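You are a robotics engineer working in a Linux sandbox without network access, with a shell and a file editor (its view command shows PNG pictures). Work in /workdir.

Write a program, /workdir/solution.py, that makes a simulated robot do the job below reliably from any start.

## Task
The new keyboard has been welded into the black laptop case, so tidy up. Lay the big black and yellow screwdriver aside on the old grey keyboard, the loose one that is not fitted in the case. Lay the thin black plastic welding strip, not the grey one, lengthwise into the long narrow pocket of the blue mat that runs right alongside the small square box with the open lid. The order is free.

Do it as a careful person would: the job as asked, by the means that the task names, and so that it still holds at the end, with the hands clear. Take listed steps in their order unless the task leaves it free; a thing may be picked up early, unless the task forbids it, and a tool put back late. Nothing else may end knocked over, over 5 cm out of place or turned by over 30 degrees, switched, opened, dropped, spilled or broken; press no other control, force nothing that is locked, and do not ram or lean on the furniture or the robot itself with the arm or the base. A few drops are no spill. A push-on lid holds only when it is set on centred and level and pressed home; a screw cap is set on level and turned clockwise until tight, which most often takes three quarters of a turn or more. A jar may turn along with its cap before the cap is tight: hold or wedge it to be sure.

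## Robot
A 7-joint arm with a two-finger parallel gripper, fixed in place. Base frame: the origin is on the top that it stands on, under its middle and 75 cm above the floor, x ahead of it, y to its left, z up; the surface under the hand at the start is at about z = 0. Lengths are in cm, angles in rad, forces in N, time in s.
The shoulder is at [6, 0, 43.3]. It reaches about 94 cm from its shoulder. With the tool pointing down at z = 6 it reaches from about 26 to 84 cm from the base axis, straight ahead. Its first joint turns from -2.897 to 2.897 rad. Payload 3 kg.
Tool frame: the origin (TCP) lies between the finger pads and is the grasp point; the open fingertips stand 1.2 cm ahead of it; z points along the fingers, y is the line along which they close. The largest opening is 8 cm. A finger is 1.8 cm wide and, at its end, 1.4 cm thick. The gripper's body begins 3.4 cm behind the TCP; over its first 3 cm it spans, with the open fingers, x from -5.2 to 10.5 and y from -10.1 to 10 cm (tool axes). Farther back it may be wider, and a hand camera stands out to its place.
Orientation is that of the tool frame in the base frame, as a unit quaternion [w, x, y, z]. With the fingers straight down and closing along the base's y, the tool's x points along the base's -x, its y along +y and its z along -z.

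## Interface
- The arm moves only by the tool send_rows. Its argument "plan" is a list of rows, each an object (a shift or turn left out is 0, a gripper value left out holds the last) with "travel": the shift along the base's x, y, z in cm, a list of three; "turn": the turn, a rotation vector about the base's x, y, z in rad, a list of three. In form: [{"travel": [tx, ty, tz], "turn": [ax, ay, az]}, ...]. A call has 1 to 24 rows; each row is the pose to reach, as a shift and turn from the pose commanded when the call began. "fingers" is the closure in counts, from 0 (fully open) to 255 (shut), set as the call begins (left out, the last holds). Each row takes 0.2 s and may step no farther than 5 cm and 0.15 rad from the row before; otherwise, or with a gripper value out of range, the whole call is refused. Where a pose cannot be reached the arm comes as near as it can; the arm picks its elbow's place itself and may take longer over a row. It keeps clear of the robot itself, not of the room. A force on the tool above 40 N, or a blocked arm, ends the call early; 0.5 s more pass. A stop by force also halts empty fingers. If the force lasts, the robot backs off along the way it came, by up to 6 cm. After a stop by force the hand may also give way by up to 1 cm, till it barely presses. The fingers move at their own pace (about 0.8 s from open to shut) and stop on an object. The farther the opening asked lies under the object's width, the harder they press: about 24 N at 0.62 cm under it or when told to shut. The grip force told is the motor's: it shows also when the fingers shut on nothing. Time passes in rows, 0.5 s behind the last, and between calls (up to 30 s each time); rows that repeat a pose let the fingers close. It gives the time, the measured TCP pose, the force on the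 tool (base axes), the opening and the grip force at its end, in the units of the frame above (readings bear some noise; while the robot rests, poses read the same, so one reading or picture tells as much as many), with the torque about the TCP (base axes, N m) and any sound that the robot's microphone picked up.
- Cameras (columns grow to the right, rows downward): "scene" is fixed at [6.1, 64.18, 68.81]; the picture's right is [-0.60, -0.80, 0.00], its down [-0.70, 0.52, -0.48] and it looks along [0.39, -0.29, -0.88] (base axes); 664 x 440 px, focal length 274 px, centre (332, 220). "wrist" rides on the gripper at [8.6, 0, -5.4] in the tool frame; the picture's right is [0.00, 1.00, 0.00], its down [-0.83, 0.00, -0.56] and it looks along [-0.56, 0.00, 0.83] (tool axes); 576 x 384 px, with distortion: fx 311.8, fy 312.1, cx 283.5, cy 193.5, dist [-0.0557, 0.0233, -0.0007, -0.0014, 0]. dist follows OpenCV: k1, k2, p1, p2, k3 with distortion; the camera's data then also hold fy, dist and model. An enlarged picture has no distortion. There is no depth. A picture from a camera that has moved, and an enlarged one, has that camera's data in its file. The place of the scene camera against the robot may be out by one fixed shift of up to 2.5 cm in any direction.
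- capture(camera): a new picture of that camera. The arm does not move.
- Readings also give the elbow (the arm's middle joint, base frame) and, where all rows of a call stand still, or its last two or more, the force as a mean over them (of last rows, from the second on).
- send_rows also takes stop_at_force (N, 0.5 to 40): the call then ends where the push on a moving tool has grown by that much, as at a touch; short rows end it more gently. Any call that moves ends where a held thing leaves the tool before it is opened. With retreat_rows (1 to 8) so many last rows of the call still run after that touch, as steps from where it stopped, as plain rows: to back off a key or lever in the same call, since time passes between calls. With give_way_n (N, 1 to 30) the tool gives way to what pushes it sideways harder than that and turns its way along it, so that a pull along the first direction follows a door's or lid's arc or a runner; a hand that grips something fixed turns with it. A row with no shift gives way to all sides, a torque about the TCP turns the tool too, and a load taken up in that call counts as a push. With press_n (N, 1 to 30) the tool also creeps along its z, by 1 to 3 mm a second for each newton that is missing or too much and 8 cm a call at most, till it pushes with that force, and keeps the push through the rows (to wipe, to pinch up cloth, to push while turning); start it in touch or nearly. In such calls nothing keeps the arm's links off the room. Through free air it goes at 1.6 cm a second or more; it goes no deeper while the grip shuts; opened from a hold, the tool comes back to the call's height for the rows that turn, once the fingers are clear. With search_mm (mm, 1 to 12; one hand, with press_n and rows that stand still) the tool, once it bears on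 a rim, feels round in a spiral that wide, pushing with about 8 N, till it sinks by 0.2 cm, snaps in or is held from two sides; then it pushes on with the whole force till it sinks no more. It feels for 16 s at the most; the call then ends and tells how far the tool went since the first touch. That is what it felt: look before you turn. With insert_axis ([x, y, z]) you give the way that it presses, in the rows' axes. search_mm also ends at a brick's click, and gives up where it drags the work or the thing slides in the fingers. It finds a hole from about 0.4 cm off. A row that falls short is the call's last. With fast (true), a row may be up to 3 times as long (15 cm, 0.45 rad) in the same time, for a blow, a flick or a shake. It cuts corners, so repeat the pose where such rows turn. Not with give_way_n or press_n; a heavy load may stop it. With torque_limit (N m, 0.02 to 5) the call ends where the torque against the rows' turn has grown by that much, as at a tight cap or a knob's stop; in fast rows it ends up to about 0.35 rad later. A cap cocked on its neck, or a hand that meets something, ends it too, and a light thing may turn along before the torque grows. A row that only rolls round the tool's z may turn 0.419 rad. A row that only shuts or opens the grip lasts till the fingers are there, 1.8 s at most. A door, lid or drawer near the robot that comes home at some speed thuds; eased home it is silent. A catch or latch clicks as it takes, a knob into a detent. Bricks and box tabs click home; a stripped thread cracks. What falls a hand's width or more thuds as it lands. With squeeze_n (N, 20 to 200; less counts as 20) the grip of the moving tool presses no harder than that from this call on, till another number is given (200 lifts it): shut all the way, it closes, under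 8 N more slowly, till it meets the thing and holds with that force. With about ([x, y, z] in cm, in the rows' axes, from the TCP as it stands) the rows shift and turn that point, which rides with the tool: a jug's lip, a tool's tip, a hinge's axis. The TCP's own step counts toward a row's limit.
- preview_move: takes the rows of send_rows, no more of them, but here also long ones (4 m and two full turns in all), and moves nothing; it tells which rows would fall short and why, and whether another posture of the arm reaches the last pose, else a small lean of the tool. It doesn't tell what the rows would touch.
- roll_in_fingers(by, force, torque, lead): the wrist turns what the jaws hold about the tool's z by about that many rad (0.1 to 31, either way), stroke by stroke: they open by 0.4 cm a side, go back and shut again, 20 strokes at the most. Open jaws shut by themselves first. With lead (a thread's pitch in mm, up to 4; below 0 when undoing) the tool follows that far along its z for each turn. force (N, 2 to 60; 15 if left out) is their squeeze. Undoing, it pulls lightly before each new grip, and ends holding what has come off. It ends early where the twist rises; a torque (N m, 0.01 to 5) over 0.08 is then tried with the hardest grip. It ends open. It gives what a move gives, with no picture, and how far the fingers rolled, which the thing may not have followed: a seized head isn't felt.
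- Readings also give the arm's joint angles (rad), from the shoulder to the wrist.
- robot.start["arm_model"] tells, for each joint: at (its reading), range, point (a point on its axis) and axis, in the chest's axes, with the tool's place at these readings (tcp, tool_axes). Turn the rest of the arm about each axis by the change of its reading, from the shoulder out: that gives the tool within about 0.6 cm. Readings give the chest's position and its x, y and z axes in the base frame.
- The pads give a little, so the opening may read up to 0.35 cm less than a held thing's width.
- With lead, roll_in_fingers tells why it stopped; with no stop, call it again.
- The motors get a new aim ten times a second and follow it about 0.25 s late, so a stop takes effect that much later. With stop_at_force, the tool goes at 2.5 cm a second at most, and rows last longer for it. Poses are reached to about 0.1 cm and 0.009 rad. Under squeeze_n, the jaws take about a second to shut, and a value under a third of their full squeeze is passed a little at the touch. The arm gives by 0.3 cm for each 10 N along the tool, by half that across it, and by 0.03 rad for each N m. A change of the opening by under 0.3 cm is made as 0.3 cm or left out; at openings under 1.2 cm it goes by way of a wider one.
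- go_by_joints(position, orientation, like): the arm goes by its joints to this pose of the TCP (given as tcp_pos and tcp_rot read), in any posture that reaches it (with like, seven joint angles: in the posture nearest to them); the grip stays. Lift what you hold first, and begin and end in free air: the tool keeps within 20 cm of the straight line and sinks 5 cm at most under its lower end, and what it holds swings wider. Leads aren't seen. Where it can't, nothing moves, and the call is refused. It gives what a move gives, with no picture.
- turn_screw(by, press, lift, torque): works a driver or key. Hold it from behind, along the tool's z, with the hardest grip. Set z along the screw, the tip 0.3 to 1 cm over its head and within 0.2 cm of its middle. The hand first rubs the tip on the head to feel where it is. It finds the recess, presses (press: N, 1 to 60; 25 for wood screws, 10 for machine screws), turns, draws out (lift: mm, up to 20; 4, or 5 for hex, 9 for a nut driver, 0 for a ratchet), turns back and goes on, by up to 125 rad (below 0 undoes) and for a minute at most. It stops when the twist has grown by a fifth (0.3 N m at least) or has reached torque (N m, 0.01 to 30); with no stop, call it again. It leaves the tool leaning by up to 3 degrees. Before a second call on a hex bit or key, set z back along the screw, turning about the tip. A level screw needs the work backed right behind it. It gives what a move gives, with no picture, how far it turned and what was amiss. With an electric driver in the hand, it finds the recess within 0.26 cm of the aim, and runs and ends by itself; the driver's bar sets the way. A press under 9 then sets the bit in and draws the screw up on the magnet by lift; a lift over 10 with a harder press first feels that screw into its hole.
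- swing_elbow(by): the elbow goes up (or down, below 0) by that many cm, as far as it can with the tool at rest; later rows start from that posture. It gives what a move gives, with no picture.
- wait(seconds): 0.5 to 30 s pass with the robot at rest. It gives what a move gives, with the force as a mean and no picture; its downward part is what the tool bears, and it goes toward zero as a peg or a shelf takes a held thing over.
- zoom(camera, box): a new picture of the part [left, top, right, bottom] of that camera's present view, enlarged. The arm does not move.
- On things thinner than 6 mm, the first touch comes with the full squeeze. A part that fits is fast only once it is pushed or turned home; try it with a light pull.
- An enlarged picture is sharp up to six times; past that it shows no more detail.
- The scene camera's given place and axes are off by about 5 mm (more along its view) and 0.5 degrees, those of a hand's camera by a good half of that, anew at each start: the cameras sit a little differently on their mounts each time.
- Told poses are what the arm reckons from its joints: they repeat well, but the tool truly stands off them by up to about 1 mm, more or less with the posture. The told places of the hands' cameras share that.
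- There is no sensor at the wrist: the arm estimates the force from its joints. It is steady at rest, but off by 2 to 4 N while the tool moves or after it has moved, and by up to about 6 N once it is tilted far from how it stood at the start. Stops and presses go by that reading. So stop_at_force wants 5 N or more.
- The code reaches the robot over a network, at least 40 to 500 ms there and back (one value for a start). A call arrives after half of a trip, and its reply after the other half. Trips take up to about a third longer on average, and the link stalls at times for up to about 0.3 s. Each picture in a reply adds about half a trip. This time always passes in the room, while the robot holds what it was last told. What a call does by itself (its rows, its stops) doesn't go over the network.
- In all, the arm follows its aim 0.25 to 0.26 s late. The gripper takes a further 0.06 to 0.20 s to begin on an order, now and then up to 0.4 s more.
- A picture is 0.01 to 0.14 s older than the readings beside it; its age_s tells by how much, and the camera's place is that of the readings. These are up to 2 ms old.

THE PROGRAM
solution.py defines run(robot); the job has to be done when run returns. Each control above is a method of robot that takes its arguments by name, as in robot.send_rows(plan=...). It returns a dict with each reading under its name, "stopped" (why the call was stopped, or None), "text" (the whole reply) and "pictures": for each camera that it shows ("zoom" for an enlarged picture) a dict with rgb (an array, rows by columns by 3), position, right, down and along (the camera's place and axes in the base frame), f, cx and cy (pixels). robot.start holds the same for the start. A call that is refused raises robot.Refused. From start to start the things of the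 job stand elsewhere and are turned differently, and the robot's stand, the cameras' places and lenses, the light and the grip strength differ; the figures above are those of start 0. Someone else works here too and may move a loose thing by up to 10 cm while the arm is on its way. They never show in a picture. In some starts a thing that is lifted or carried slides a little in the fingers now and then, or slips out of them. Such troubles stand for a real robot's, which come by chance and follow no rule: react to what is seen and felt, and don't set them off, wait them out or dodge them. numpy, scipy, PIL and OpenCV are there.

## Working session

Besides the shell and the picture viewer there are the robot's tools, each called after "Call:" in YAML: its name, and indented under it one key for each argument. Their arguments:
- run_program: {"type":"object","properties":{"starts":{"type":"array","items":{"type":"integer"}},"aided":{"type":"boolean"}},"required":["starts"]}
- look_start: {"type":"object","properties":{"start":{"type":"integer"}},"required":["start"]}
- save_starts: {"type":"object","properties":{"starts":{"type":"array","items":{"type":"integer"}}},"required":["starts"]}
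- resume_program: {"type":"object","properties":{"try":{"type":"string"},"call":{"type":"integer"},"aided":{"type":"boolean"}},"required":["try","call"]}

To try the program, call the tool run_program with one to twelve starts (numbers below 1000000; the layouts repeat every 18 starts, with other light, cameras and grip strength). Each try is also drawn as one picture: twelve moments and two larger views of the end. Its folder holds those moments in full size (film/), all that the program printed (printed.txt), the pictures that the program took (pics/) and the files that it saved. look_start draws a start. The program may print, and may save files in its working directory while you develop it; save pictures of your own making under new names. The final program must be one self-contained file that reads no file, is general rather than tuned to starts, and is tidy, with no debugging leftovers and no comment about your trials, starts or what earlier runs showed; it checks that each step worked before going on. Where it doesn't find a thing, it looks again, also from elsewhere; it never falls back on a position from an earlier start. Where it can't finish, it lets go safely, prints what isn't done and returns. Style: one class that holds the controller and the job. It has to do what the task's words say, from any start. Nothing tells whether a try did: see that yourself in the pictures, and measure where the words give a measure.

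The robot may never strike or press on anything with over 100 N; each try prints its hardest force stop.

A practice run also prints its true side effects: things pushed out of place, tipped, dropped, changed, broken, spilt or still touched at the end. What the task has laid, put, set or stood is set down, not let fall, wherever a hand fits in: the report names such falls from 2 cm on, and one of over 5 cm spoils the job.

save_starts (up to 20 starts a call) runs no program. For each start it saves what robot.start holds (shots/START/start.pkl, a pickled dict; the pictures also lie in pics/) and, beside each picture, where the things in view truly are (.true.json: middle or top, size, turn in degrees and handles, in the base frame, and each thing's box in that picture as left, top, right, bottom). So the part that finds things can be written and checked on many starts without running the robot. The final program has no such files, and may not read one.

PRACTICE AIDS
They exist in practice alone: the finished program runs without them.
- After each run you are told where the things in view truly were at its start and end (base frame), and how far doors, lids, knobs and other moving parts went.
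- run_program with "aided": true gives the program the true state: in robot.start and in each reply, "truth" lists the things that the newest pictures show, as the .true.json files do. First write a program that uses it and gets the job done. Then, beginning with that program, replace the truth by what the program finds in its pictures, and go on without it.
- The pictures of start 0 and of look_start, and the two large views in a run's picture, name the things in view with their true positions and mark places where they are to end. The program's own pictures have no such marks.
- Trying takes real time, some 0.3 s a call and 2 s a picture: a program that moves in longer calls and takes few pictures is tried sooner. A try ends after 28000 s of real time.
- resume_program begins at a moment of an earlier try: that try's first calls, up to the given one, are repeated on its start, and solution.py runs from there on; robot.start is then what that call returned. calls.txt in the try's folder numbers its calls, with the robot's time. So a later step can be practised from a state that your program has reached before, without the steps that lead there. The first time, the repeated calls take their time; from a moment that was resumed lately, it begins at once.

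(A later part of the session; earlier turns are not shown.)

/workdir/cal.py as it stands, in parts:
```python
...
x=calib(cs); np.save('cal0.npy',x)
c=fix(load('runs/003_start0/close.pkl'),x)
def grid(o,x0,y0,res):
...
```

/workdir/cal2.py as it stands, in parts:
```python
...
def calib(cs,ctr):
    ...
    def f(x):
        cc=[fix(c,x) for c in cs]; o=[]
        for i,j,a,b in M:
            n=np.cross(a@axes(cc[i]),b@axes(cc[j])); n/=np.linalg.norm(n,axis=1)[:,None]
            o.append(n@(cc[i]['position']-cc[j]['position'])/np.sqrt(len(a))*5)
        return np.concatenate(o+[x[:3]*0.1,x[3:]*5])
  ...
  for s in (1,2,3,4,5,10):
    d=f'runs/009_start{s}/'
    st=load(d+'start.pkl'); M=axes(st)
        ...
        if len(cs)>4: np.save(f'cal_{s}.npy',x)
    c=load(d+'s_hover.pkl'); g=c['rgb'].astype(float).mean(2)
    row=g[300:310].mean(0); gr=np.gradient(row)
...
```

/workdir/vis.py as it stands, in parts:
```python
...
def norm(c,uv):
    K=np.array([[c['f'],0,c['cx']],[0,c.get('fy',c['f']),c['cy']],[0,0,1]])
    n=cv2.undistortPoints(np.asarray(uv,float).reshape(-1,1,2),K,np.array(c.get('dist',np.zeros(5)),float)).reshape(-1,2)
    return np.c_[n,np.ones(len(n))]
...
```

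```bash
mkdir -p /workdir/src && cd /workdir/src && cat > 00_head.py <<'E'
"""Tidy the bench: the big screwdriver goes onto the loose keyboard, the black strip into the mat's long pocket.

Lengths are in cm and angles in rad. A flat pose is (x, y, heading) in the base frame.
"""
import math

import cv2
import numpy as np
from scipy import ndimage
from scipy.optimize import least_squares
from scipy.spatial.transform import Rotation


class TidyBench:
    """The controller and the job."""

E
cat > 20_camera.py <<'E'
    # ------------------------------------------------------------------ geometry

    @staticmethod
    def heading(angle):
        return np.array([math.cos(angle), math.sin(angle)])

    @staticmethod
    def wrap(angle, period=2 * math.pi):
        return (angle + period / 2) % period - period / 2

    @staticmethod
    def to_base(pose, points):
        """Points (along, across[, height]) of a thing at a flat pose, in the base frame."""
        out = np.array(points, float)
        c, s = math.cos(pose[2]), math.sin(pose[2])
        out[..., :2] = out[..., :2] @ np.array([[c, s], [-s, c]]) + pose[:2]
        return out

    @staticmethod
    def to_local(pose, points):
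        out = np.array(points, float)
        c, s = math.cos(pose[2]), math.sin(pose[2])
        out[..., :2] = (out[..., :2] - pose[:2]) @ np.array([[c, -s], [s, c]])
        return out

    @staticmethod
    def lattice(along, across, height=0.0):
        a, b = np.meshgrid(along, across, indexing="ij")
        return np.stack([a, b, np.full(a.shape, float(height))], -1)

    @staticmethod
    def edge_points(segments, spacing):
        """Evenly spaced points on line segments, and the direction of the line at each."""
        points, ways = [], []
        for a, b in np.array(segments, float):
            length = np.linalg.norm(b - a)
            count = max(2, round(length / spacing))
            points.append(a + np.outer((np.arange(count) + 0.5) / count, b - a))
            ways.append(np.tile((b - a) / length, (count, 1)))
        return np.concatenate(points), np.concatenate(ways)

    # ------------------------------------------------------------------ pictures

    def make_view(self, picture, on_hand):
        """A picture with its camera; the hand camera is corrected for how it sits on its mount."""
        u, _, v = np.linalg.svd(np.array([picture["right"], picture["down"], picture["along"]], float))
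        view = {"rgb": np.asarray(picture["rgb"], np.float32), "at": np.array(picture["position"], float),
                "axes": u @ v, "focal": np.array([picture["f"], picture.get("fy", picture["f"])]),
                "centre": np.array([picture["cx"], picture["cy"]]),
                "lens": np.array(picture.get("dist", np.zeros(5)), float), "hand": None}
        if on_hand:
            view["hand"] = (self.tcp(), self.tool(), self.reading["width"])
            view = self.remount(view, self.mount)
        return view

    @staticmethod
    def remount(view, change):
        """The view with its camera shifted along its own axes and rolled about its line of sight."""
        roll = Rotation.from_rotvec([0, 0, -change[3]]).as_matrix()
        return {**view, "at": view["at"] + change[:3] @ view["axes"], "axes": roll @ view["axes"]}

    @staticmethod
    def project(view, points):
        """Pixels of base-frame points; those far outside the field of view land outside the picture."""
        d = (np.asarray(points, float) - view["at"]) @ view["axes"].T
        depth = np.maximum(d[..., 2], 1e-3)
        x, y = d[..., 0] / depth, d[..., 1] / depth
        k1, k2, p1, p2, _ = view["lens"]
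        r2 = np.minimum(x * x + y * y, 4.0)
        gain = 1 + k1 * r2 + k2 * r2 * r2
        bent = np.stack([x * gain + 2 * p1 * x * y + p2 * (r2 + 2 * x * x),
                         y * gain + 2 * p2 * x * y + p1 * (r2 + 2 * y * y)], -1)
        return np.where(d[..., 2:] > 1, bent * view["focal"] + view["centre"], -999.0)

    @staticmethod
    def backproject(view, pixel, height):
        """The point at that height which a pixel shows."""
        matrix = np.array([[view["focal"][0], 0, view["centre"][0]], [0, view["focal"][1], view["centre"][1]], [0, 0, 1]])
        flat = cv2.undistortPoints(np.array([[pixel]], float), matrix, view["lens"])[0, 0]
        ray = np.append(flat, 1.0) @ view["axes"]
        return view["at"] + ray * (height - view["at"][2]) / min(ray[2], -1e-3)

    @staticmethod
    def sample(image, pixels):
        """The image's values at pixels given in an array of any shape; zero outside the picture."""
        grid = np.clip(pixels, -999, 9999).astype(np.float32).reshape(-1, 2)
        padded = np.pad(grid, ((0, -len(grid) % 512), (0, 0))).reshape(-1, 512, 2)
        values = cv2.remap(image.astype(np.float32, copy=False), padded, None, cv2.INTER_LINEAR)
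        return values.reshape(-1, *image.shape[2:])[:len(grid)].reshape(pixels.shape[:-1] + image.shape[2:])

    def unhidden(self, view):
        """Mask of the pixels that the fingers do not cover."""
        mask = np.ones(view["rgb"].shape[:2], np.uint8)
        mask[[0, 1, -2, -1]] = mask[:, [0, 1, -2, -1]] = 0
        if view["hand"] is not None:
            tcp, tool, width = view["hand"]
            for side in (-1, 1):
                for part in self.FINGER_HULLS:
                    corners = [(x, side * (width / 2 + y), z) for x in (-1.0, 1.0) for y, z in part]
                    pixels = self.project(view, tcp + tool.apply(corners))
                    cv2.fillConvexPoly(mask, cv2.convexHull(pixels.round().astype(np.int32)), 0)
        return mask

    def top_view(self, view, centre, half, step, height):
        """The picture seen straight from above on a level plane: colours, what is seen, and the cells' places."""
        ticks = np.arange(-half, half, step)
        places = self.lattice(centre[0] + ticks, centre[1] + ticks, height)
        pixels = self.project(view, places)
        return self.sample(view["rgb"], pixels), self.sample(self.unhidden(view), pixels) > 0.99, places

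    @staticmethod
    def blue(rgb):
        """How much each pixel has the mat's colour, from 0 to 1."""
        excess = rgb[..., 2] - rgb[..., 0]
        return np.clip((excess / (rgb[..., 2] + rgb[..., 0] + 12) - 0.16) / 0.16, 0, 1)

    @staticmethod
    def best_placement(layers, angles, places):
        """Slides and turns templates over their maps; gives the best flat pose and its score.

        Each layer is a map and a template at the map's scale, with its origin in the middle."""
        best, best_score = None, -np.inf
        for angle in angles:
            score = 0
            for image, template in layers:
                middle = (template.shape[0] - 1) / 2
                turn = cv2.getRotationMatrix2D((middle, middle), math.degrees(angle), 1)
                turned = cv2.warpAffine(template.astype(np.float32), turn, template.shape)
                score = score + cv2.filter2D(image.astype(np.float32), -1, turned, borderType=cv2.BORDER_CONSTANT)
            cell = np.unravel_index(np.argmax(score), score.shape)
            if score[cell] > best_score:
                best, best_score = np.array([*places[cell][:2], angle]), float(score[cell])
        return best, best_score

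    @classmethod
    def template_grid(cls, half, step):
        """The along and across coordinates of the cells of a square template."""
        ticks = np.arange(-round(half / step), round(half / step) + 1) * step
        grid = cls.lattice(ticks, ticks)
        return grid[..., 0], grid[..., 1]

    def edge_normals(self, view, points, ways):
        """Pixels of edge points, and the unit vectors toward the left of each edge's way as seen in the picture."""
        pixels = self.project(view, points)
        run = self.project(view, points + 0.05 * ways) - pixels
        return pixels, run[..., ::-1] * [1, -1] / (np.linalg.norm(run, axis=-1, keepdims=True) + 1e-9)

    def fit_edges(self, model, image, mask, guess, spread, reaches, least, signed=True):
        """Fits a wire model to the image's edges; gives its parameters and the share of points that lie on one.

        model(parameters) gives a view, points and their ways. With signed, the image is brighter on the left of
        each way. spread says how far each parameter may plausibly be from the guess, reaches how many pixels to
        search in each round, and least how steep an edge has to be."""
        guess = fitted = np.array(guess, float)
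        for reach in reaches:
            pixels, normals = self.edge_normals(*model(fitted))
            shifts = np.arange(-reach - 1, reach + 1.01, 0.25)
            lines = pixels[:, None] + shifts[:, None] * normals[:, None]
            slope = ndimage.gaussian_filter1d(self.sample(image, lines), 3.0, axis=1, order=1, mode="nearest") * 4
            slope = slope if signed else np.linalg.norm(slope, axis=2)
            nearby = slope * np.exp(-0.5 * (shifts / reach) ** 2) * (np.abs(shifts) <= reach)
            rows, peak = np.arange(len(pixels)), np.argmax(nearby, 1)
            for _ in range(3):
                uphill = np.sign(np.gradient(slope, axis=1)[rows, peak]).astype(int)
                peak = np.clip(peak + uphill * (slope[rows, np.clip(peak + uphill, 0, len(shifts) - 1)] > slope[rows, peak]),
                               1, len(shifts) - 2)
            seen = self.sample(mask, lines).min(1) > 0.99
            use = seen & (slope[rows, peak] > least)
            if use.sum() < 12:
                return fitted, 0.0
            found = lines[rows, peak][use]

            def misses(parameters):
                view, points, _ = model(parameters)
                across = np.sum((self.project(view, points[use]) - found) * normals[use], 1)
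                return np.concatenate([across, (parameters - guess) / spread])

            result = least_squares(misses, fitted, loss="cauchy", f_scale=max(0.6, reach / 5), x_scale=spread, max_nfev=15)
            fitted = result.x
        return fitted, float(np.sum(np.abs(result.fun[:len(found)]) < 1.2) / seen.sum())

    def calibrate(self, views):
        """Finds how the hand camera sits on its mount from where it sees the open fingers; True if that worked."""
        tcp, tool, width = views[-1]["hand"]
        segments = [[(x, side * (width / 2 + y), z) for x, y, z in edge] for side in (-1, 1) for edge in self.FINGER_EDGES]
        points, ways = self.edge_points(segments, 0.08)
        points, ways = tcp + tool.apply(points), tool.apply(ways)
        images = np.concatenate([np.sqrt(view["rgb"]) for view in views], 2)
        slopes = [ndimage.gaussian_gradient_magnitude(np.sqrt(view["rgb"]), (1.2, 1.2, 0), axes=None).max(2) for view in views]
        lasting = np.mean(np.minimum(slopes, 0.8), 0)
        ticks = np.arange(-0.9, 0.91, 0.05)
        shifts = np.stack(np.meshgrid(ticks, ticks, ticks[::2]), -1).reshape(-1, 3)
        pixels = self.project(views[-1], points[None, ::2] - (shifts @ views[-1]["axes"])[:, None])
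        guess = np.append(shifts[np.argmax(self.sample(lasting, pixels).mean(1))], 0.0)
        change, share = self.fit_edges(lambda c: (self.remount(views[-1], c), points, ways), images,
                                       np.ones(lasting.shape), guess, np.array([0.3, 0.3, 0.3, 0.01]),
                                       (4, 2.5, 2), 0.2, signed=False)
        if share < 0.7:
            return False
        self.mount = self.mount + change
        return True

E
cat > 10_const.py <<'E'
    # The fingers, in the tool frame, with y counted outward from a pad's face.
    TIP = 1.2
    FINGER_EDGES = (((0.88, 0.925, -0.55), (0.81, 0.96, 0.85)), ((0.88, 1.415, -0.55), (0.80, 1.465, 0.8)),
                    ((-0.875, 0.1, -0.6), (-0.875, 0.8, -0.6)), ((0.62, 0.15, 1.09), (0.62, 0.85, 1.09)))
    FINGER_HULLS = (((-0.1, 1.3), (1.6, 1.3), (-0.1, -0.7), (1.6, -0.7)),
                    ((0.7, -0.5), (1.8, -0.5), (2.0, -3.4), (3.3, -3.4)))

E
cd ..; cat > off.py <<'E'
import glob,pickle,numpy as np,cv2,math,importlib,sys,time
from scipy.spatial.transform import Rotation as Rot
src=''.join(open(f).read() for f in sorted(glob.glob('/workdir/src/[0-9]*.py')))
ns={}; open('/tmp/sol.py','w').write(src); exec(compile(src,'/tmp/sol.py','exec'),ns)
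class J(ns['TidyBench']):
    def __init__(s): s.mount=np.zeros(4); s.mat=None; s.table=0.0
    def tcp(s): return s._p
    def tool(s): return s._R
    def load(s,f,width=None,cam=None):
        r=pickle.load(open(f,'rb')); k=cam or list(r['pictures'])[-1]; p=r['pictures'][k]
        if k=='scene': return s.make_view(p,False)
        M=np.array([p['right'],p['down'],p['along']])
        if 'tcp_pos' in r:
            q=r['tcp_rot']; s._R=Rot.from_quat([*q[1:],q[0]]); s._p=np.array(r['tcp_pos']); s.reading={'width':r['width']}
            s._M=M@s._R.as_matrix(); s._c=s._R.inv().apply(p['position']-s._p)
        else:
            s._R=Rot.from_matrix(M.T@s._M); s._p=p['position']-s._R.apply(s._c); s.reading={'width':width or 7.99}
        v=s.make_view(p,True); v['truth']={t['name']:t for t in r.get('truth',[])}; return v
def draw(j,v,P,col=(255,0,0),sc=2,im=None):
    if im is None: im=cv2.resize(v['rgb'].clip(0,255).astype(np.uint8),None,fx=sc,fy=sc,interpolation=cv2.INTER_CUBIC)
    for u in j.project(v,P).reshape(-1,2): cv2.circle(im,tuple(((u+.5)*sc-.5).round().astype(int).tolist()),1,col,-1)
    return im
def sheet(ims,cols,f='pics/a.png'):
    h=max(i.shape[0] for i in ims);w=max(i.shape[1] for i in ims)
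    M=np.zeros((h*((len(ims)+cols-1)//cols),w*cols,3),np.uint8)
    for k,i in enumerate(ims):
        if i.ndim==2: i=np.dstack([i]*3)
        M[(k//cols)*h:(k//cols)*h+i.shape[0],(k%cols)*w:(k%cols)*w+i.shape[1]]=i
    cv2.imwrite(f,M[...,::-1])
def cal(s):
    j=J(); d=f'runs/009_start{s}/'
    vs=[j.load(d+n+'.pkl') for n in ('start','over','kb','sd')]
    assert j.calibrate(vs); return j,d
E
sed -i 's/, axes=None)/)/' src/20_camera.py
cat > t.py <<'E'
from off import *
ims=[]
for s in (1,2,3,4,5,10):
    d=f'runs/009_start{s}/'
    for names in (('start','over','kb','sd'),('start','close'),('start','kb_end'),('start',)):
        j=J(); vs=[j.load(d+n+'.pkl') for n in names]; t=time.time(); ok=j.calibrate(vs); print(s,ok,j.mount.round(3),round(time.time()-t,2))
    j,d=cal(s)
    v=j.load(d+'s_hover.pkl',2.27); tcp,tool,w=v['hand']
    seg=[[(x,side*(w/2+y),z) for x,y,z in e] for side in (-1,1) for e in j.FINGER_EDGES]
    im=draw(j,v,tcp+tool.apply(j.edge_points(seg,0.15)[0]),sc=3)
    m=cv2.resize(j.unhidden(v),None,fx=3,fy=3); im[cv2.Canny(m*255,50,100)>0]=(255,255,0)
    ims.append(im[800:,480:1250])
v=j.load(d+'close.pkl');im=v['rgb'].astype(np.uint8); im[cv2.Canny(j.unhidden(v)*255,50,100)>0]=(255,255,0); ims.append(im[32:])
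sheet(ims,2)
E
python3 t.py
```

```text
1 False [0. 0. 0. 0.] 0.37
1 False [0. 0. 0. 0.] 0.16
1 False [0. 0. 0. 0.] 0.16
1 False [0. 0. 0. 0.] 0.12Traceback (most recent call last):
  File "/workdir/t.py", line 7, in <module>
    j,d=cal(s)
        ~~~^^^
  File "/workdir/off.py", line 33, in cal
    assert j.calibrate(vs); return j,d
           ~~~~~~~~~~~^^^^
AssertionError
```

View /workdir/pics/a.png

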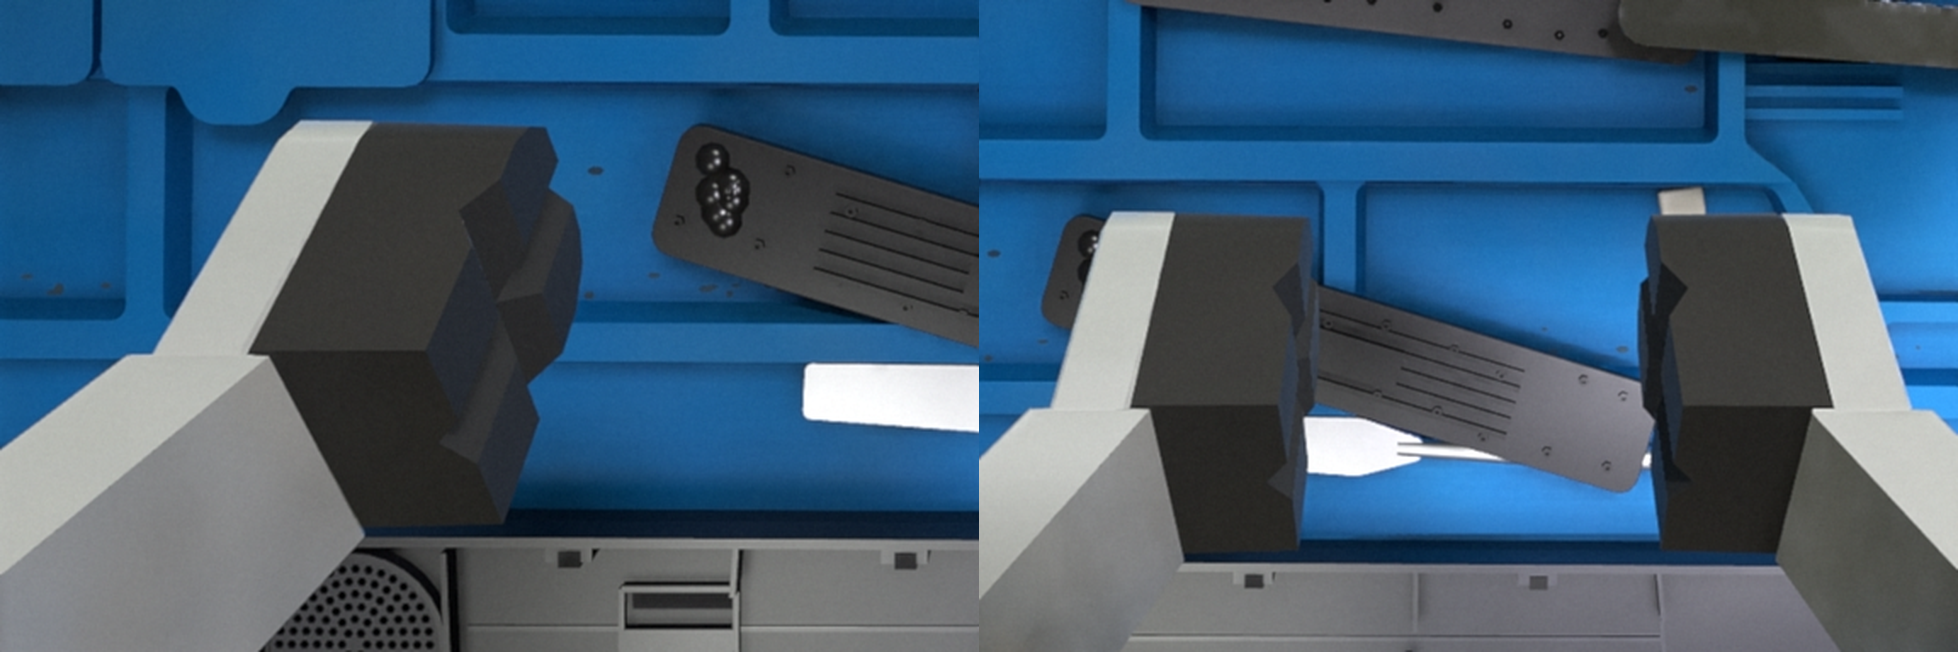

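```bash
cd /workdir; ls; ls src runs; cat src/*.py; cat off.py; cat t.py
```

```text
cal.py
cal0.npy
cal2.py
cal_1.npy
cal_10.npy
cal_2.npy
cal_3.npy
cal_4.npy
cal_5.npy
e1.py
e2.py
e3.py
e4.py
e5.py
e6.py
lib.py
mk.sh
mont.py
off.py
pics
pk.py
runs
shots
solution.py
src
start0
t.py
tab.py
vis.py
runs:
002_start1
003_start0
004_start0
005_start0
006_start0
007_start0
008_start1
008_start10
008_start2
008_start3
008_start4
008_start5
009_start1
009_start10
009_start2
009_start3
009_start4
009_start5

src:
00_head.py
10_const.py
20_camera.py
"""Tidy the bench: the big screwdriver goes onto the loose keyboard, the black strip into the mat's long pocket.

Lengths are in cm and angles in rad. A flat pose is (x, y, heading) in the base frame.
"""
import math

import cv2
import numpy as np
from scipy import ndimage
from scipy.optimize import least_squares
from scipy.spatial.transform import Rotation


class TidyBench:
    """The controller and the job."""

    # The fingers, in the tool frame, with y counted outward from a pad's face.
    TIP = 1.2
    FINGER_EDGES = (((0.88, 0.925, -0.55), (0.81, 0.96, 0.85)), ((0.88, 1.415, -0.55), (0.80, 1.465, 0.8)),
                    ((-0.875, 0.1, -0.6), (-0.875, 0.8, -0.6)), ((0.62, 0.15, 1.09), (0.62, 0.85, 1.09)))
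    FINGER_HULLS = (((-0.1, 1.3), (1.6, 1.3), (-0.1, -0.7), (1.6, -0.7)),
                    ((0.7, -0.5), (1.8, -0.5), (2.0, -3.4), (3.3, -3.4)))

    # ------------------------------------------------------------------ geometry

    @staticmethod
    def heading(angle):
        return np.array([math.cos(angle), math.sin(angle)])

    @staticmethod
    def wrap(angle, period=2 * math.pi):
        return (angle + period / 2) % period - period / 2

    @staticmethod
    def to_base(pose, points):
        """Points (along, across[, height]) of a thing at a flat pose, in the base frame."""
        out = np.array(points, float)
        c, s = math.cos(pose[2]), math.sin(pose[2])
        out[..., :2] = out[..., :2] @ np.array([[c, s], [-s, c]]) + pose[:2]
        return out

    @staticmethod
    def to_local(pose, points):
        out = np.array(points, float)
        c, s = math.cos(pose[2]), math.sin(pose[2])
        out[..., :2] = (out[..., :2] - pose[:2]) @ np.array([[c, -s], [s, c]])
        return out

    @staticmethod
    def lattice(along, across, height=0.0):
        a, b = np.meshgrid(along, across, indexing="ij")
        return np.stack([a, b, np.full(a.shape, float(height))], -1)

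    @staticmethod
    def edge_points(segments, spacing):
        """Evenly spaced points on line segments, and the direction of the line at each."""
        points, ways = [], []
        for a, b in np.array(segments, float):
            length = np.linalg.norm(b - a)
            count = max(2, round(length / spacing))
            points.append(a + np.outer((np.arange(count) + 0.5) / count, b - a))
            ways.append(np.tile((b - a) / length, (count, 1)))
        return np.concatenate(points), np.concatenate(ways)

    # ------------------------------------------------------------------ pictures

    def make_view(self, picture, on_hand):
        """A picture with its camera; the hand camera is corrected for how it sits on its mount."""
        u, _, v = np.linalg.svd(np.array([picture["right"], picture["down"], picture["along"]], float))
        view = {"rgb": np.asarray(picture["rgb"], np.float32), "at": np.array(picture["position"], float),
                "axes": u @ v, "focal": np.array([picture["f"], picture.get("fy", picture["f"])]),
                "centre": np.array([picture["cx"], picture["cy"]]),
                "lens": np.array(picture.get("dist", np.zeros(5)), float), "hand": None}
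        if on_hand:
            view["hand"] = (self.tcp(), self.tool(), self.reading["width"])
            view = self.remount(view, self.mount)
        return view

    @staticmethod
    def remount(view, change):
        """The view with its camera shifted along its own axes and rolled about its line of sight."""
        roll = Rotation.from_rotvec([0, 0, -change[3]]).as_matrix()
        return {**view, "at": view["at"] + change[:3] @ view["axes"], "axes": roll @ view["axes"]}

    @staticmethod
    def project(view, points):
        """Pixels of base-frame points; those far outside the field of view land outside the picture."""
        d = (np.asarray(points, float) - view["at"]) @ view["axes"].T
        depth = np.maximum(d[..., 2], 1e-3)
        x, y = d[..., 0] / depth, d[..., 1] / depth
        k1, k2, p1, p2, _ = view["lens"]
        r2 = np.minimum(x * x + y * y, 4.0)
        gain = 1 + k1 * r2 + k2 * r2 * r2
        bent = np.stack([x * gain + 2 * p1 * x * y + p2 * (r2 + 2 * x * x),
                         y * gain + 2 * p2 * x * y + p1 * (r2 + 2 * y * y)], -1)
        return np.where(d[..., 2:] > 1, bent * view["focal"] + view["centre"], -999.0)

    @staticmethod
    def backproject(view, pixel, height):
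        """The point at that height which a pixel shows."""
        matrix = np.array([[view["focal"][0], 0, view["centre"][0]], [0, view["focal"][1], view["centre"][1]], [0, 0, 1]])
        flat = cv2.undistortPoints(np.array([[pixel]], float), matrix, view["lens"])[0, 0]
        ray = np.append(flat, 1.0) @ view["axes"]
        return view["at"] + ray * (height - view["at"][2]) / min(ray[2], -1e-3)

    @staticmethod
    def sample(image, pixels):
        """The image's values at pixels given in an array of any shape; zero outside the picture."""
        grid = np.clip(pixels, -999, 9999).astype(np.float32).reshape(-1, 2)
        padded = np.pad(grid, ((0, -len(grid) % 512), (0, 0))).reshape(-1, 512, 2)
        values = cv2.remap(image.astype(np.float32, copy=False), padded, None, cv2.INTER_LINEAR)
        return values.reshape(-1, *image.shape[2:])[:len(grid)].reshape(pixels.shape[:-1] + image.shape[2:])

    def unhidden(self, view):
        """Mask of the pixels that the fingers do not cover."""
        mask = np.ones(view["rgb"].shape[:2], np.uint8)
        mask[[0, 1, -2, -1]] = mask[:, [0, 1, -2, -1]] = 0
        if view["hand"] is not None:
            tcp, tool, width = view["hand"]
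            for side in (-1, 1):
                for part in self.FINGER_HULLS:
                    corners = [(x, side * (width / 2 + y), z) for x in (-1.0, 1.0) for y, z in part]
                    pixels = self.project(view, tcp + tool.apply(corners))
                    cv2.fillConvexPoly(mask, cv2.convexHull(pixels.round().astype(np.int32)), 0)
        return mask

    def top_view(self, view, centre, half, step, height):
        """The picture seen straight from above on a level plane: colours, what is seen, and the cells' places."""
        ticks = np.arange(-half, half, step)
        places = self.lattice(centre[0] + ticks, centre[1] + ticks, height)
        pixels = self.project(view, places)
        return self.sample(view["rgb"], pixels), self.sample(self.unhidden(view), pixels) > 0.99, places

    @staticmethod
    def blue(rgb):
        """How much each pixel has the mat's colour, from 0 to 1."""
        excess = rgb[..., 2] - rgb[..., 0]
        return np.clip((excess / (rgb[..., 2] + rgb[..., 0] + 12) - 0.16) / 0.16, 0, 1)

    @staticmethod
    def best_placement(layers, angles, places):
        """Slides and turns templates over their maps; gives the best flat pose and its score.

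        Each layer is a map and a template at the map's scale, with its origin in the middle."""
        best, best_score = None, -np.inf
        for angle in angles:
            score = 0
            for image, template in layers:
                middle = (template.shape[0] - 1) / 2
                turn = cv2.getRotationMatrix2D((middle, middle), math.degrees(angle), 1)
                turned = cv2.warpAffine(template.astype(np.float32), turn, template.shape)
                score = score + cv2.filter2D(image.astype(np.float32), -1, turned, borderType=cv2.BORDER_CONSTANT)
            cell = np.unravel_index(np.argmax(score), score.shape)
            if score[cell] > best_score:
                best, best_score = np.array([*places[cell][:2], angle]), float(score[cell])
        return best, best_score

    @classmethod
    def template_grid(cls, half, step):
        """The along and across coordinates of the cells of a square template."""
        ticks = np.arange(-round(half / step), round(half / step) + 1) * step
        grid = cls.lattice(ticks, ticks)
        return grid[..., 0], grid[..., 1]

    def edge_normals(self, view, points, ways):
        """Pixels of edge points, and the unit vectors toward the left of each edge's way as seen in the picture."""
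        pixels = self.project(view, points)
        run = self.project(view, points + 0.05 * ways) - pixels
        return pixels, run[..., ::-1] * [1, -1] / (np.linalg.norm(run, axis=-1, keepdims=True) + 1e-9)

    def fit_edges(self, model, image, mask, guess, spread, reaches, least, signed=True):
        """Fits a wire model to the image's edges; gives its parameters and the share of points that lie on one.

        model(parameters) gives a view, points and their ways. With signed, the image is brighter on the left of
        each way. spread says how far each parameter may plausibly be from the guess, reaches how many pixels to
        search in each round, and least how steep an edge has to be."""
        guess = fitted = np.array(guess, float)
        for reach in reaches:
            pixels, normals = self.edge_normals(*model(fitted))
            shifts = np.arange(-reach - 1, reach + 1.01, 0.25)
            lines = pixels[:, None] + shifts[:, None] * normals[:, None]
            slope = ndimage.gaussian_filter1d(self.sample(image, lines), 3.0, axis=1, order=1, mode="nearest") * 4
            slope = slope if signed else np.linalg.norm(slope, axis=2)
            nearby = slope * np.exp(-0.5 * (shifts / reach) ** 2) * (np.abs(shifts) <= reach)
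            rows, peak = np.arange(len(pixels)), np.argmax(nearby, 1)
            for _ in range(3):
                uphill = np.sign(np.gradient(slope, axis=1)[rows, peak]).astype(int)
                peak = np.clip(peak + uphill * (slope[rows, np.clip(peak + uphill, 0, len(shifts) - 1)] > slope[rows, peak]),
                               1, len(shifts) - 2)
            seen = self.sample(mask, lines).min(1) > 0.99
            use = seen & (slope[rows, peak] > least)
            if use.sum() < 12:
                return fitted, 0.0
            found = lines[rows, peak][use]

            def misses(parameters):
                view, points, _ = model(parameters)
                across = np.sum((self.project(view, points[use]) - found) * normals[use], 1)
                return np.concatenate([across, (parameters - guess) / spread])

            result = least_squares(misses, fitted, loss="cauchy", f_scale=max(0.6, reach / 5), x_scale=spread, max_nfev=15)
            fitted = result.x
        return fitted, float(np.sum(np.abs(result.fun[:len(found)]) < 1.2) / seen.sum())

    def calibrate(self, views):
        """Finds how the hand camera sits on its mount from where it sees the open fingers; True if that worked."""
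        tcp, tool, width = views[-1]["hand"]
        segments = [[(x, side * (width / 2 + y), z) for x, y, z in edge] for side in (-1, 1) for edge in self.FINGER_EDGES]
        points, ways = self.edge_points(segments, 0.08)
        points, ways = tcp + tool.apply(points), tool.apply(ways)
        images = np.concatenate([np.sqrt(view["rgb"]) for view in views], 2)
        slopes = [ndimage.gaussian_gradient_magnitude(np.sqrt(view["rgb"]), (1.2, 1.2, 0)).max(2) for view in views]
        lasting = np.mean(np.minimum(slopes, 0.8), 0)
        ticks = np.arange(-0.9, 0.91, 0.05)
        shifts = np.stack(np.meshgrid(ticks, ticks, ticks[::2]), -1).reshape(-1, 3)
        pixels = self.project(views[-1], points[None, ::2] - (shifts @ views[-1]["axes"])[:, None])
        guess = np.append(shifts[np.argmax(self.sample(lasting, pixels).mean(1))], 0.0)
        change, share = self.fit_edges(lambda c: (self.remount(views[-1], c), points, ways), images,
                                       np.ones(lasting.shape), guess, np.array([0.3, 0.3, 0.3, 0.01]),
                                       (4, 2.5, 2), 0.2, signed=False)
        if share < 0.7:
            return False
        self.mount = self.mount + change
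        return True

import glob,pickle,numpy as np,cv2,math,importlib,sys,time
from scipy.spatial.transform import Rotation as Rot
src=''.join(open(f).read() for f in sorted(glob.glob('/workdir/src/[0-9]*.py')))
ns={}; open('/tmp/sol.py','w').write(src); exec(compile(src,'/tmp/sol.py','exec'),ns)
class J(ns['TidyBench']):
    def __init__(s): s.mount=np.zeros(4); s.mat=None; s.table=0.0
    def tcp(s): return s._p
    def tool(s): return s._R
    def load(s,f,width=None,cam=None):
        r=pickle.load(open(f,'rb')); k=cam or list(r['pictures'])[-1]; p=r['pictures'][k]
        if k=='scene': return s.make_view(p,False)
        M=np.array([p['right'],p['down'],p['along']])
        if 'tcp_pos' in r:
            q=r['tcp_rot']; s._R=Rot.from_quat([*q[1:],q[0]]); s._p=np.array(r['tcp_pos']); s.reading={'width':r['width']}
            s._M=M@s._R.as_matrix(); s._c=s._R.inv().apply(p['position']-s._p)
        else:
            s._R=Rot.from_matrix(M.T@s._M); s._p=p['position']-s._R.apply(s._c); s.reading={'width':width or 7.99}
        v=s.make_view(p,True); v['truth']={t['name']:t for t in r.get('truth',[])}; return v
def draw(j,v,P,col=(255,0,0),sc=2,im=None):
    if im is None: im=cv2.resize(v['rgb'].clip(0,255).astype(np.uint8),None,fx=sc,fy=sc,interpolation=cv2.INTER_CUBIC)
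    for u in j.project(v,P).reshape(-1,2): cv2.circle(im,tuple(((u+.5)*sc-.5).round().astype(int).tolist()),1,col,-1)
    return im
def sheet(ims,cols,f='pics/a.png'):
    h=max(i.shape[0] for i in ims);w=max(i.shape[1] for i in ims)
    M=np.zeros((h*((len(ims)+cols-1)//cols),w*cols,3),np.uint8)
    for k,i in enumerate(ims):
        if i.ndim==2: i=np.dstack([i]*3)
        M[(k//cols)*h:(k//cols)*h+i.shape[0],(k%cols)*w:(k%cols)*w+i.shape[1]]=i
    cv2.imwrite(f,M[...,::-1])
def cal(s):
    j=J(); d=f'runs/009_start{s}/'
    vs=[j.load(d+n+'.pkl') for n in ('start','over','kb','sd')]
    assert j.calibrate(vs); return j,d
from off import *
ims=[]
for s in (1,2,3,4,5,10):
    d=f'runs/009_start{s}/'
    for names in (('start','over','kb','sd'),('start','close'),('start','kb_end'),('start',)):
        j=J(); vs=[j.load(d+n+'.pkl') for n in names]; t=time.time(); ok=j.calibrate(vs); print(s,ok,j.mount.round(3),round(time.time()-t,2))
    j,d=cal(s)
    v=j.load(d+'s_hover.pkl',2.27); tcp,tool,w=v['hand']
    seg=[[(x,side*(w/2+y),z) for x,y,z in e] for side in (-1,1) for e in j.FINGER_EDGES]
    im=draw(j,v,tcp+tool.apply(j.edge_points(seg,0.15)[0]),sc=3)
    m=cv2.resize(j.unhidden(v),None,fx=3,fy=3); im[cv2.Canny(m*255,50,100)>0]=(255,255,0)
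    ims.append(im[800:,480:1250])
v=j.load(d+'close.pkl');im=v['rgb'].astype(np.uint8); im[cv2.Canny(j.unhidden(v)*255,50,100)>0]=(255,255,0); ims.append(im[32:])
sheet(ims,2)
```

```bash
cd /workdir; cat lib.py; cat e6.py; cat pk.py; cat mont.py; nproc; free -g
```

```text
import numpy as np, cv2, pickle, math
from scipy.spatial.transform import Rotation as Rot
def q2R(q): return Rot.from_quat([q[1],q[2],q[3],q[0]])
DOWN=Rot.from_matrix(np.array([[-1,0,0],[0,1,0],[0,0,-1.]]))
def ori(yaw=0,tilt=0): return Rot.from_euler('z',yaw)*Rot.from_euler('y',tilt)*DOWN
CAM=np.array([8.6,0,-5.4]); ALONG=np.array([-0.5625,0,0.8268])
class Arm:
    def __init__(s,robot):
        s.r=robot; s.last=robot.start
        s.p=np.array(s.last['tcp_pos'],float); s.R=q2R(s.last['tcp_rot']); s.n=0
    def move(s,p,R=None,step=4.0,**kw):
        R=s.R if R is None else R
        p=np.array(p,float)
        d=p-s.p; rv=(R*s.R.inv()).as_rotvec()
        n=max(1,int(np.ceil(max(np.linalg.norm(d)/step,np.linalg.norm(rv)/0.13))))
        while n>0:
            k=min(n,24)
            d=p-s.p; rv=(R*s.R.inv()).as_rotvec()
            plan=[{'travel':(d*i/n).tolist(),'turn':(rv*i/n).tolist()} for i in range(1,k+1)]
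            s.last=s.r.send_rows(plan=plan,**kw)
            s.p=s.p+d*k/n; s.R=Rot.from_rotvec(rv*k/n)*s.R; n-=k
            off=np.linalg.norm(s.p-s.last['tcp_pos'])>0.6 or (s.R*q2R(s.last['tcp_rot']).inv()).magnitude()>0.03
            if off and not s.last['stopped']: print('OFF',s.p.round(1),s.last['text'][:420].replace('\n','|'))
            if s.last['stopped'] or off:
                s.p=np.array(s.last['tcp_pos'],float); s.R=q2R(s.last['tcp_rot']); break
        s.show()
        return s.last
    def show(s):
        l=s.last
        print('t',l['time_s'],'p',l['tcp_pos'],'cmd',s.p.round(2),'q',l['tcp_rot'],'F',l['contact_force'],'w',l['width'],'g',l['gripper_force'],'stop',l['stopped'],list(l.get('pictures',{})))
    def look(s,target,dist,yaw=0,tilt=0.597):
        R=ori(yaw,tilt)
        c=np.array(target)-R.apply(ALONG)*dist
        return s.move(c-R.apply(CAM),R)
    def save(s,name,rep):
        pickle.dump(rep,open(name+'.pkl','wb'))
def cnt(w): return int(round(255*(1-w/8.0)))
def truth(rep,name):
    for t in rep.get('truth',[]):
        if t['name']==name: return t
def cap(a,name,cam='wrist',box=None):
    r=a.r.capture(camera=cam) if box is None else a.r.zoom(camera=cam,box=box)
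    a.save(name,r)
    for n in ('black plastic strip','big flat screwdriver'):
        t=truth(r,n)
        if t: print('   ',name,n,t['centre'],t['yaw'],t['tilt'],t['foot_top_z'])
    return r
def settle(a,p,R,n=3):
    p=np.array(p,float)
    for i in range(n):
        e=p-np.array(a.last['tcp_pos']); er=R*q2R(a.last['tcp_rot']).inv()
        if np.linalg.norm(e)<0.03: break
        a.move(a.p+e,er*a.R)
N={'S':'black plastic strip','D':'big flat screwdriver','K':'old laptop keyboard','P':'long mat pocket'}
def run(robot):
    a=Arm(robot); a.show=lambda:None
    T={}; allT={}
    def upd(r,name):
        for t in r['truth']:
            o=allT.get(t['name']); c=t.get('centre',t.get('top'))
            if o is not None and 'memory' not in t['name'] and 'card' not in t['name']:
                oc=o.get('centre',o.get('top'))
                if np.linalg.norm(np.array(oc)-c)>0.35: print(name,a.last['time_s'],t['name'],c,t.get('yaw'),t.get('tilt'),'w',a.last['width'])
            allT[t['name']]=t
        for k,n in N.items():
            if n in allT: T[k]=allT[n]
    def cp(name,box=None,cam='wrist'):
        r=robot.capture(camera=cam) if box is None else robot.zoom(camera=cam,box=box)
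        a.save(name,r); upd(r,name)
    def mv(*x,**k):
        r=a.move(*x,**k)
        if r['stopped'] and 'as much as was asked' not in r['stopped']: print('STOP',r['time_s'],r['stopped'])
        if 'sound' in r['text']: print(r['time_s'],[l for l in r['text'].split('\n') if 'sound' in l])
    def u(d): return np.array([math.cos(math.radians(d)),math.sin(math.radians(d))])
    upd(robot.start,'start'); a.save('start',robot.start)
    P=np.array(T['P']['top'][:2])
    a.look([P[0]+9,P[1]+9,0],40); cp('over')
    K=np.array(T['K']['centre'][:2]); az=math.atan2(K[1],K[0])
    a.look([*K,0],38,yaw=az); cp('kb')
    D=np.array(T['D']['centre'][:2]); a.look([*D,0],28); cp('sd')
    D=np.array(T['D']['centre'][:2]); y=T['D']['yaw']+180
    mv([*(D+u(y)*4.5),14],ori(math.radians(y)),fingers=cnt(6)); cp('sd_hover')
    D=np.array(T['D']['centre'][:2]); y=T['D']['yaw']+180
    mv([*(D+u(y)*4.5),7],ori(math.radians(y))); cp('sd_hover2')
    mv([*(D+u(y)*4.5),T['D']['centre'][2]+0.6],step=1,stop_at_force=8)
    mv(a.p,fingers=255); mv(a.p); cp('sd_grip')
    mv(a.p+[0,0,10],step=2); cp('sd_lift')
    K=np.array(T['K']['centre'][:2]); y=(T['K']['yaw']+90)%180-90
    mv([*(K+u(y)*4.5),22],ori(math.radians(y)),step=3); cp('sd_over')
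    K=np.array(T['K']['centre'][:2]); y=(T['K']['yaw']+90)%180-90
    mv([*(K+u(y)*4.5),5],ori(math.radians(y)),step=3); cp('sd_low')
    mv([*(K+u(y)*4.5),1.5],step=0.5,stop_at_force=5)
    mv(a.p,fingers=cnt(5)); mv(a.p+[0,0,15],step=2,fingers=cnt(5)); mv(a.p,fingers=0)
    a.look([*K,0],38,yaw=az); cp('kb_end'); cp('scene2',cam='scene')
    a.look([P[0]-1,P[1]+3,0],22); cp('close'); cp('closez',[144,96,432,288])
    S=np.array(T['S']['centre'][:2])+[0.15,0]; y=T['S']['yaw']%180; R=ori(math.radians(y))
    mv([*(S+0.5*u(y)),8],R,fingers=cnt(2.3)); cp('s_hi')
    S=np.array(T['S']['centre'][:2])+[0.15,0]; y=T['S']['yaw']%180; R=ori(math.radians(y))
    g=[*(S+0.5*u(y)),T['S']['centre'][2]+1.8]
    mv(g,R); settle(a,g,R,2); cp('s_hover')
    mv(a.p-[0,0,1.2],step=0.1,stop_at_force=5); print('touch',a.p.round(2))
    mv(a.p-[0,0,0.12]); mv(a.p,fingers=255,squeeze_n=20); mv(a.p); cp('s_grip'); print('w',a.last['width'])
    mv(a.p+[0,0,1.0],step=0.3); cp('s_lift')
    g=[P[0]+0.3,P[1]+0.5,a.p[2]]; R=ori(math.pi/2)
    mv(g,R,step=1); settle(a,g,R,1); cp('s_over')
    mv(a.p-[0,0,1.4],step=0.1,stop_at_force=5); cp('s_down')
    mv(a.p,fingers=cnt(2.5)); mv(a.p+[0,0,10]); mv(a.p,fingers=0)
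    a.look([P[0]-1,P[1]+3,0],22); cp('end')
import sys,pickle
from PIL import Image
out,cols,scale,d=sys.argv[1],int(sys.argv[2]),float(sys.argv[3]),sys.argv[4]
ims=[]
for n in sys.argv[5:]:
    p=pickle.load(open(f'{d}/{n}.pkl','rb'))['pictures']
    ims.append(Image.fromarray(list(p.values())[-1]['rgb']))
ims=[im.resize((int(im.width*scale),int(im.height*scale)),Image.LANCZOS) for im in ims]
w=max(i.width for i in ims);h=max(i.height for i in ims)
M=Image.new('RGB',(cols*w,h*((len(ims)+cols-1)//cols)))
for i,im in enumerate(ims): M.paste(im,((i%cols)*w,(i//cols)*h))
M.save(out)
import sys
from PIL import Image
out,cols,scale=sys.argv[1],int(sys.argv[2]),float(sys.argv[3])
ims=[Image.open(f).convert('RGB') for f in sys.argv[4:]]
ims=[im.resize((int(im.width*scale),int(im.height*scale)),Image.LANCZOS) for im in ims]
w=max(i.width for i in ims);h=max(i.height for i in ims)
M=Image.new('RGB',(cols*w,h*((len(ims)+cols-1)//cols)))
for i,im in enumerate(ims): M.paste(im,((i%cols)*w,(i//cols)*h))
M.save(out)
2
               total        used        free      shared  buff/cache   available
Mem:               3           0           3           0           0           3
Swap:              0           0           0
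```

View /workdir/start0/pics/000_scene.png

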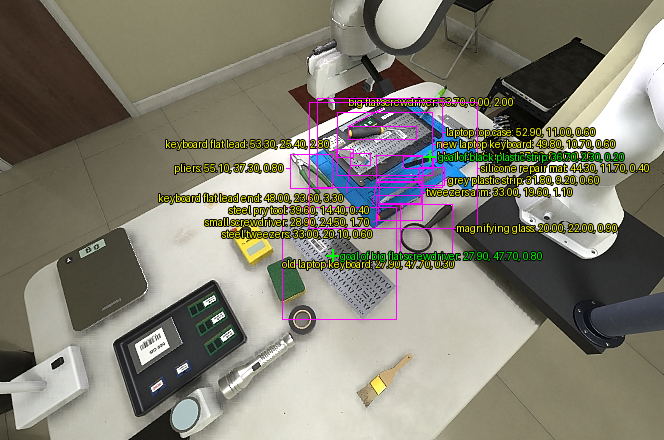

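```bash
cd /workdir; python pk.py pics/b.png 3 0.9 runs/009_start2 start over kb sd sd_hover sd_hover2 sd_low close s_hi s_hover s_over end
```

```text
(no output)
```

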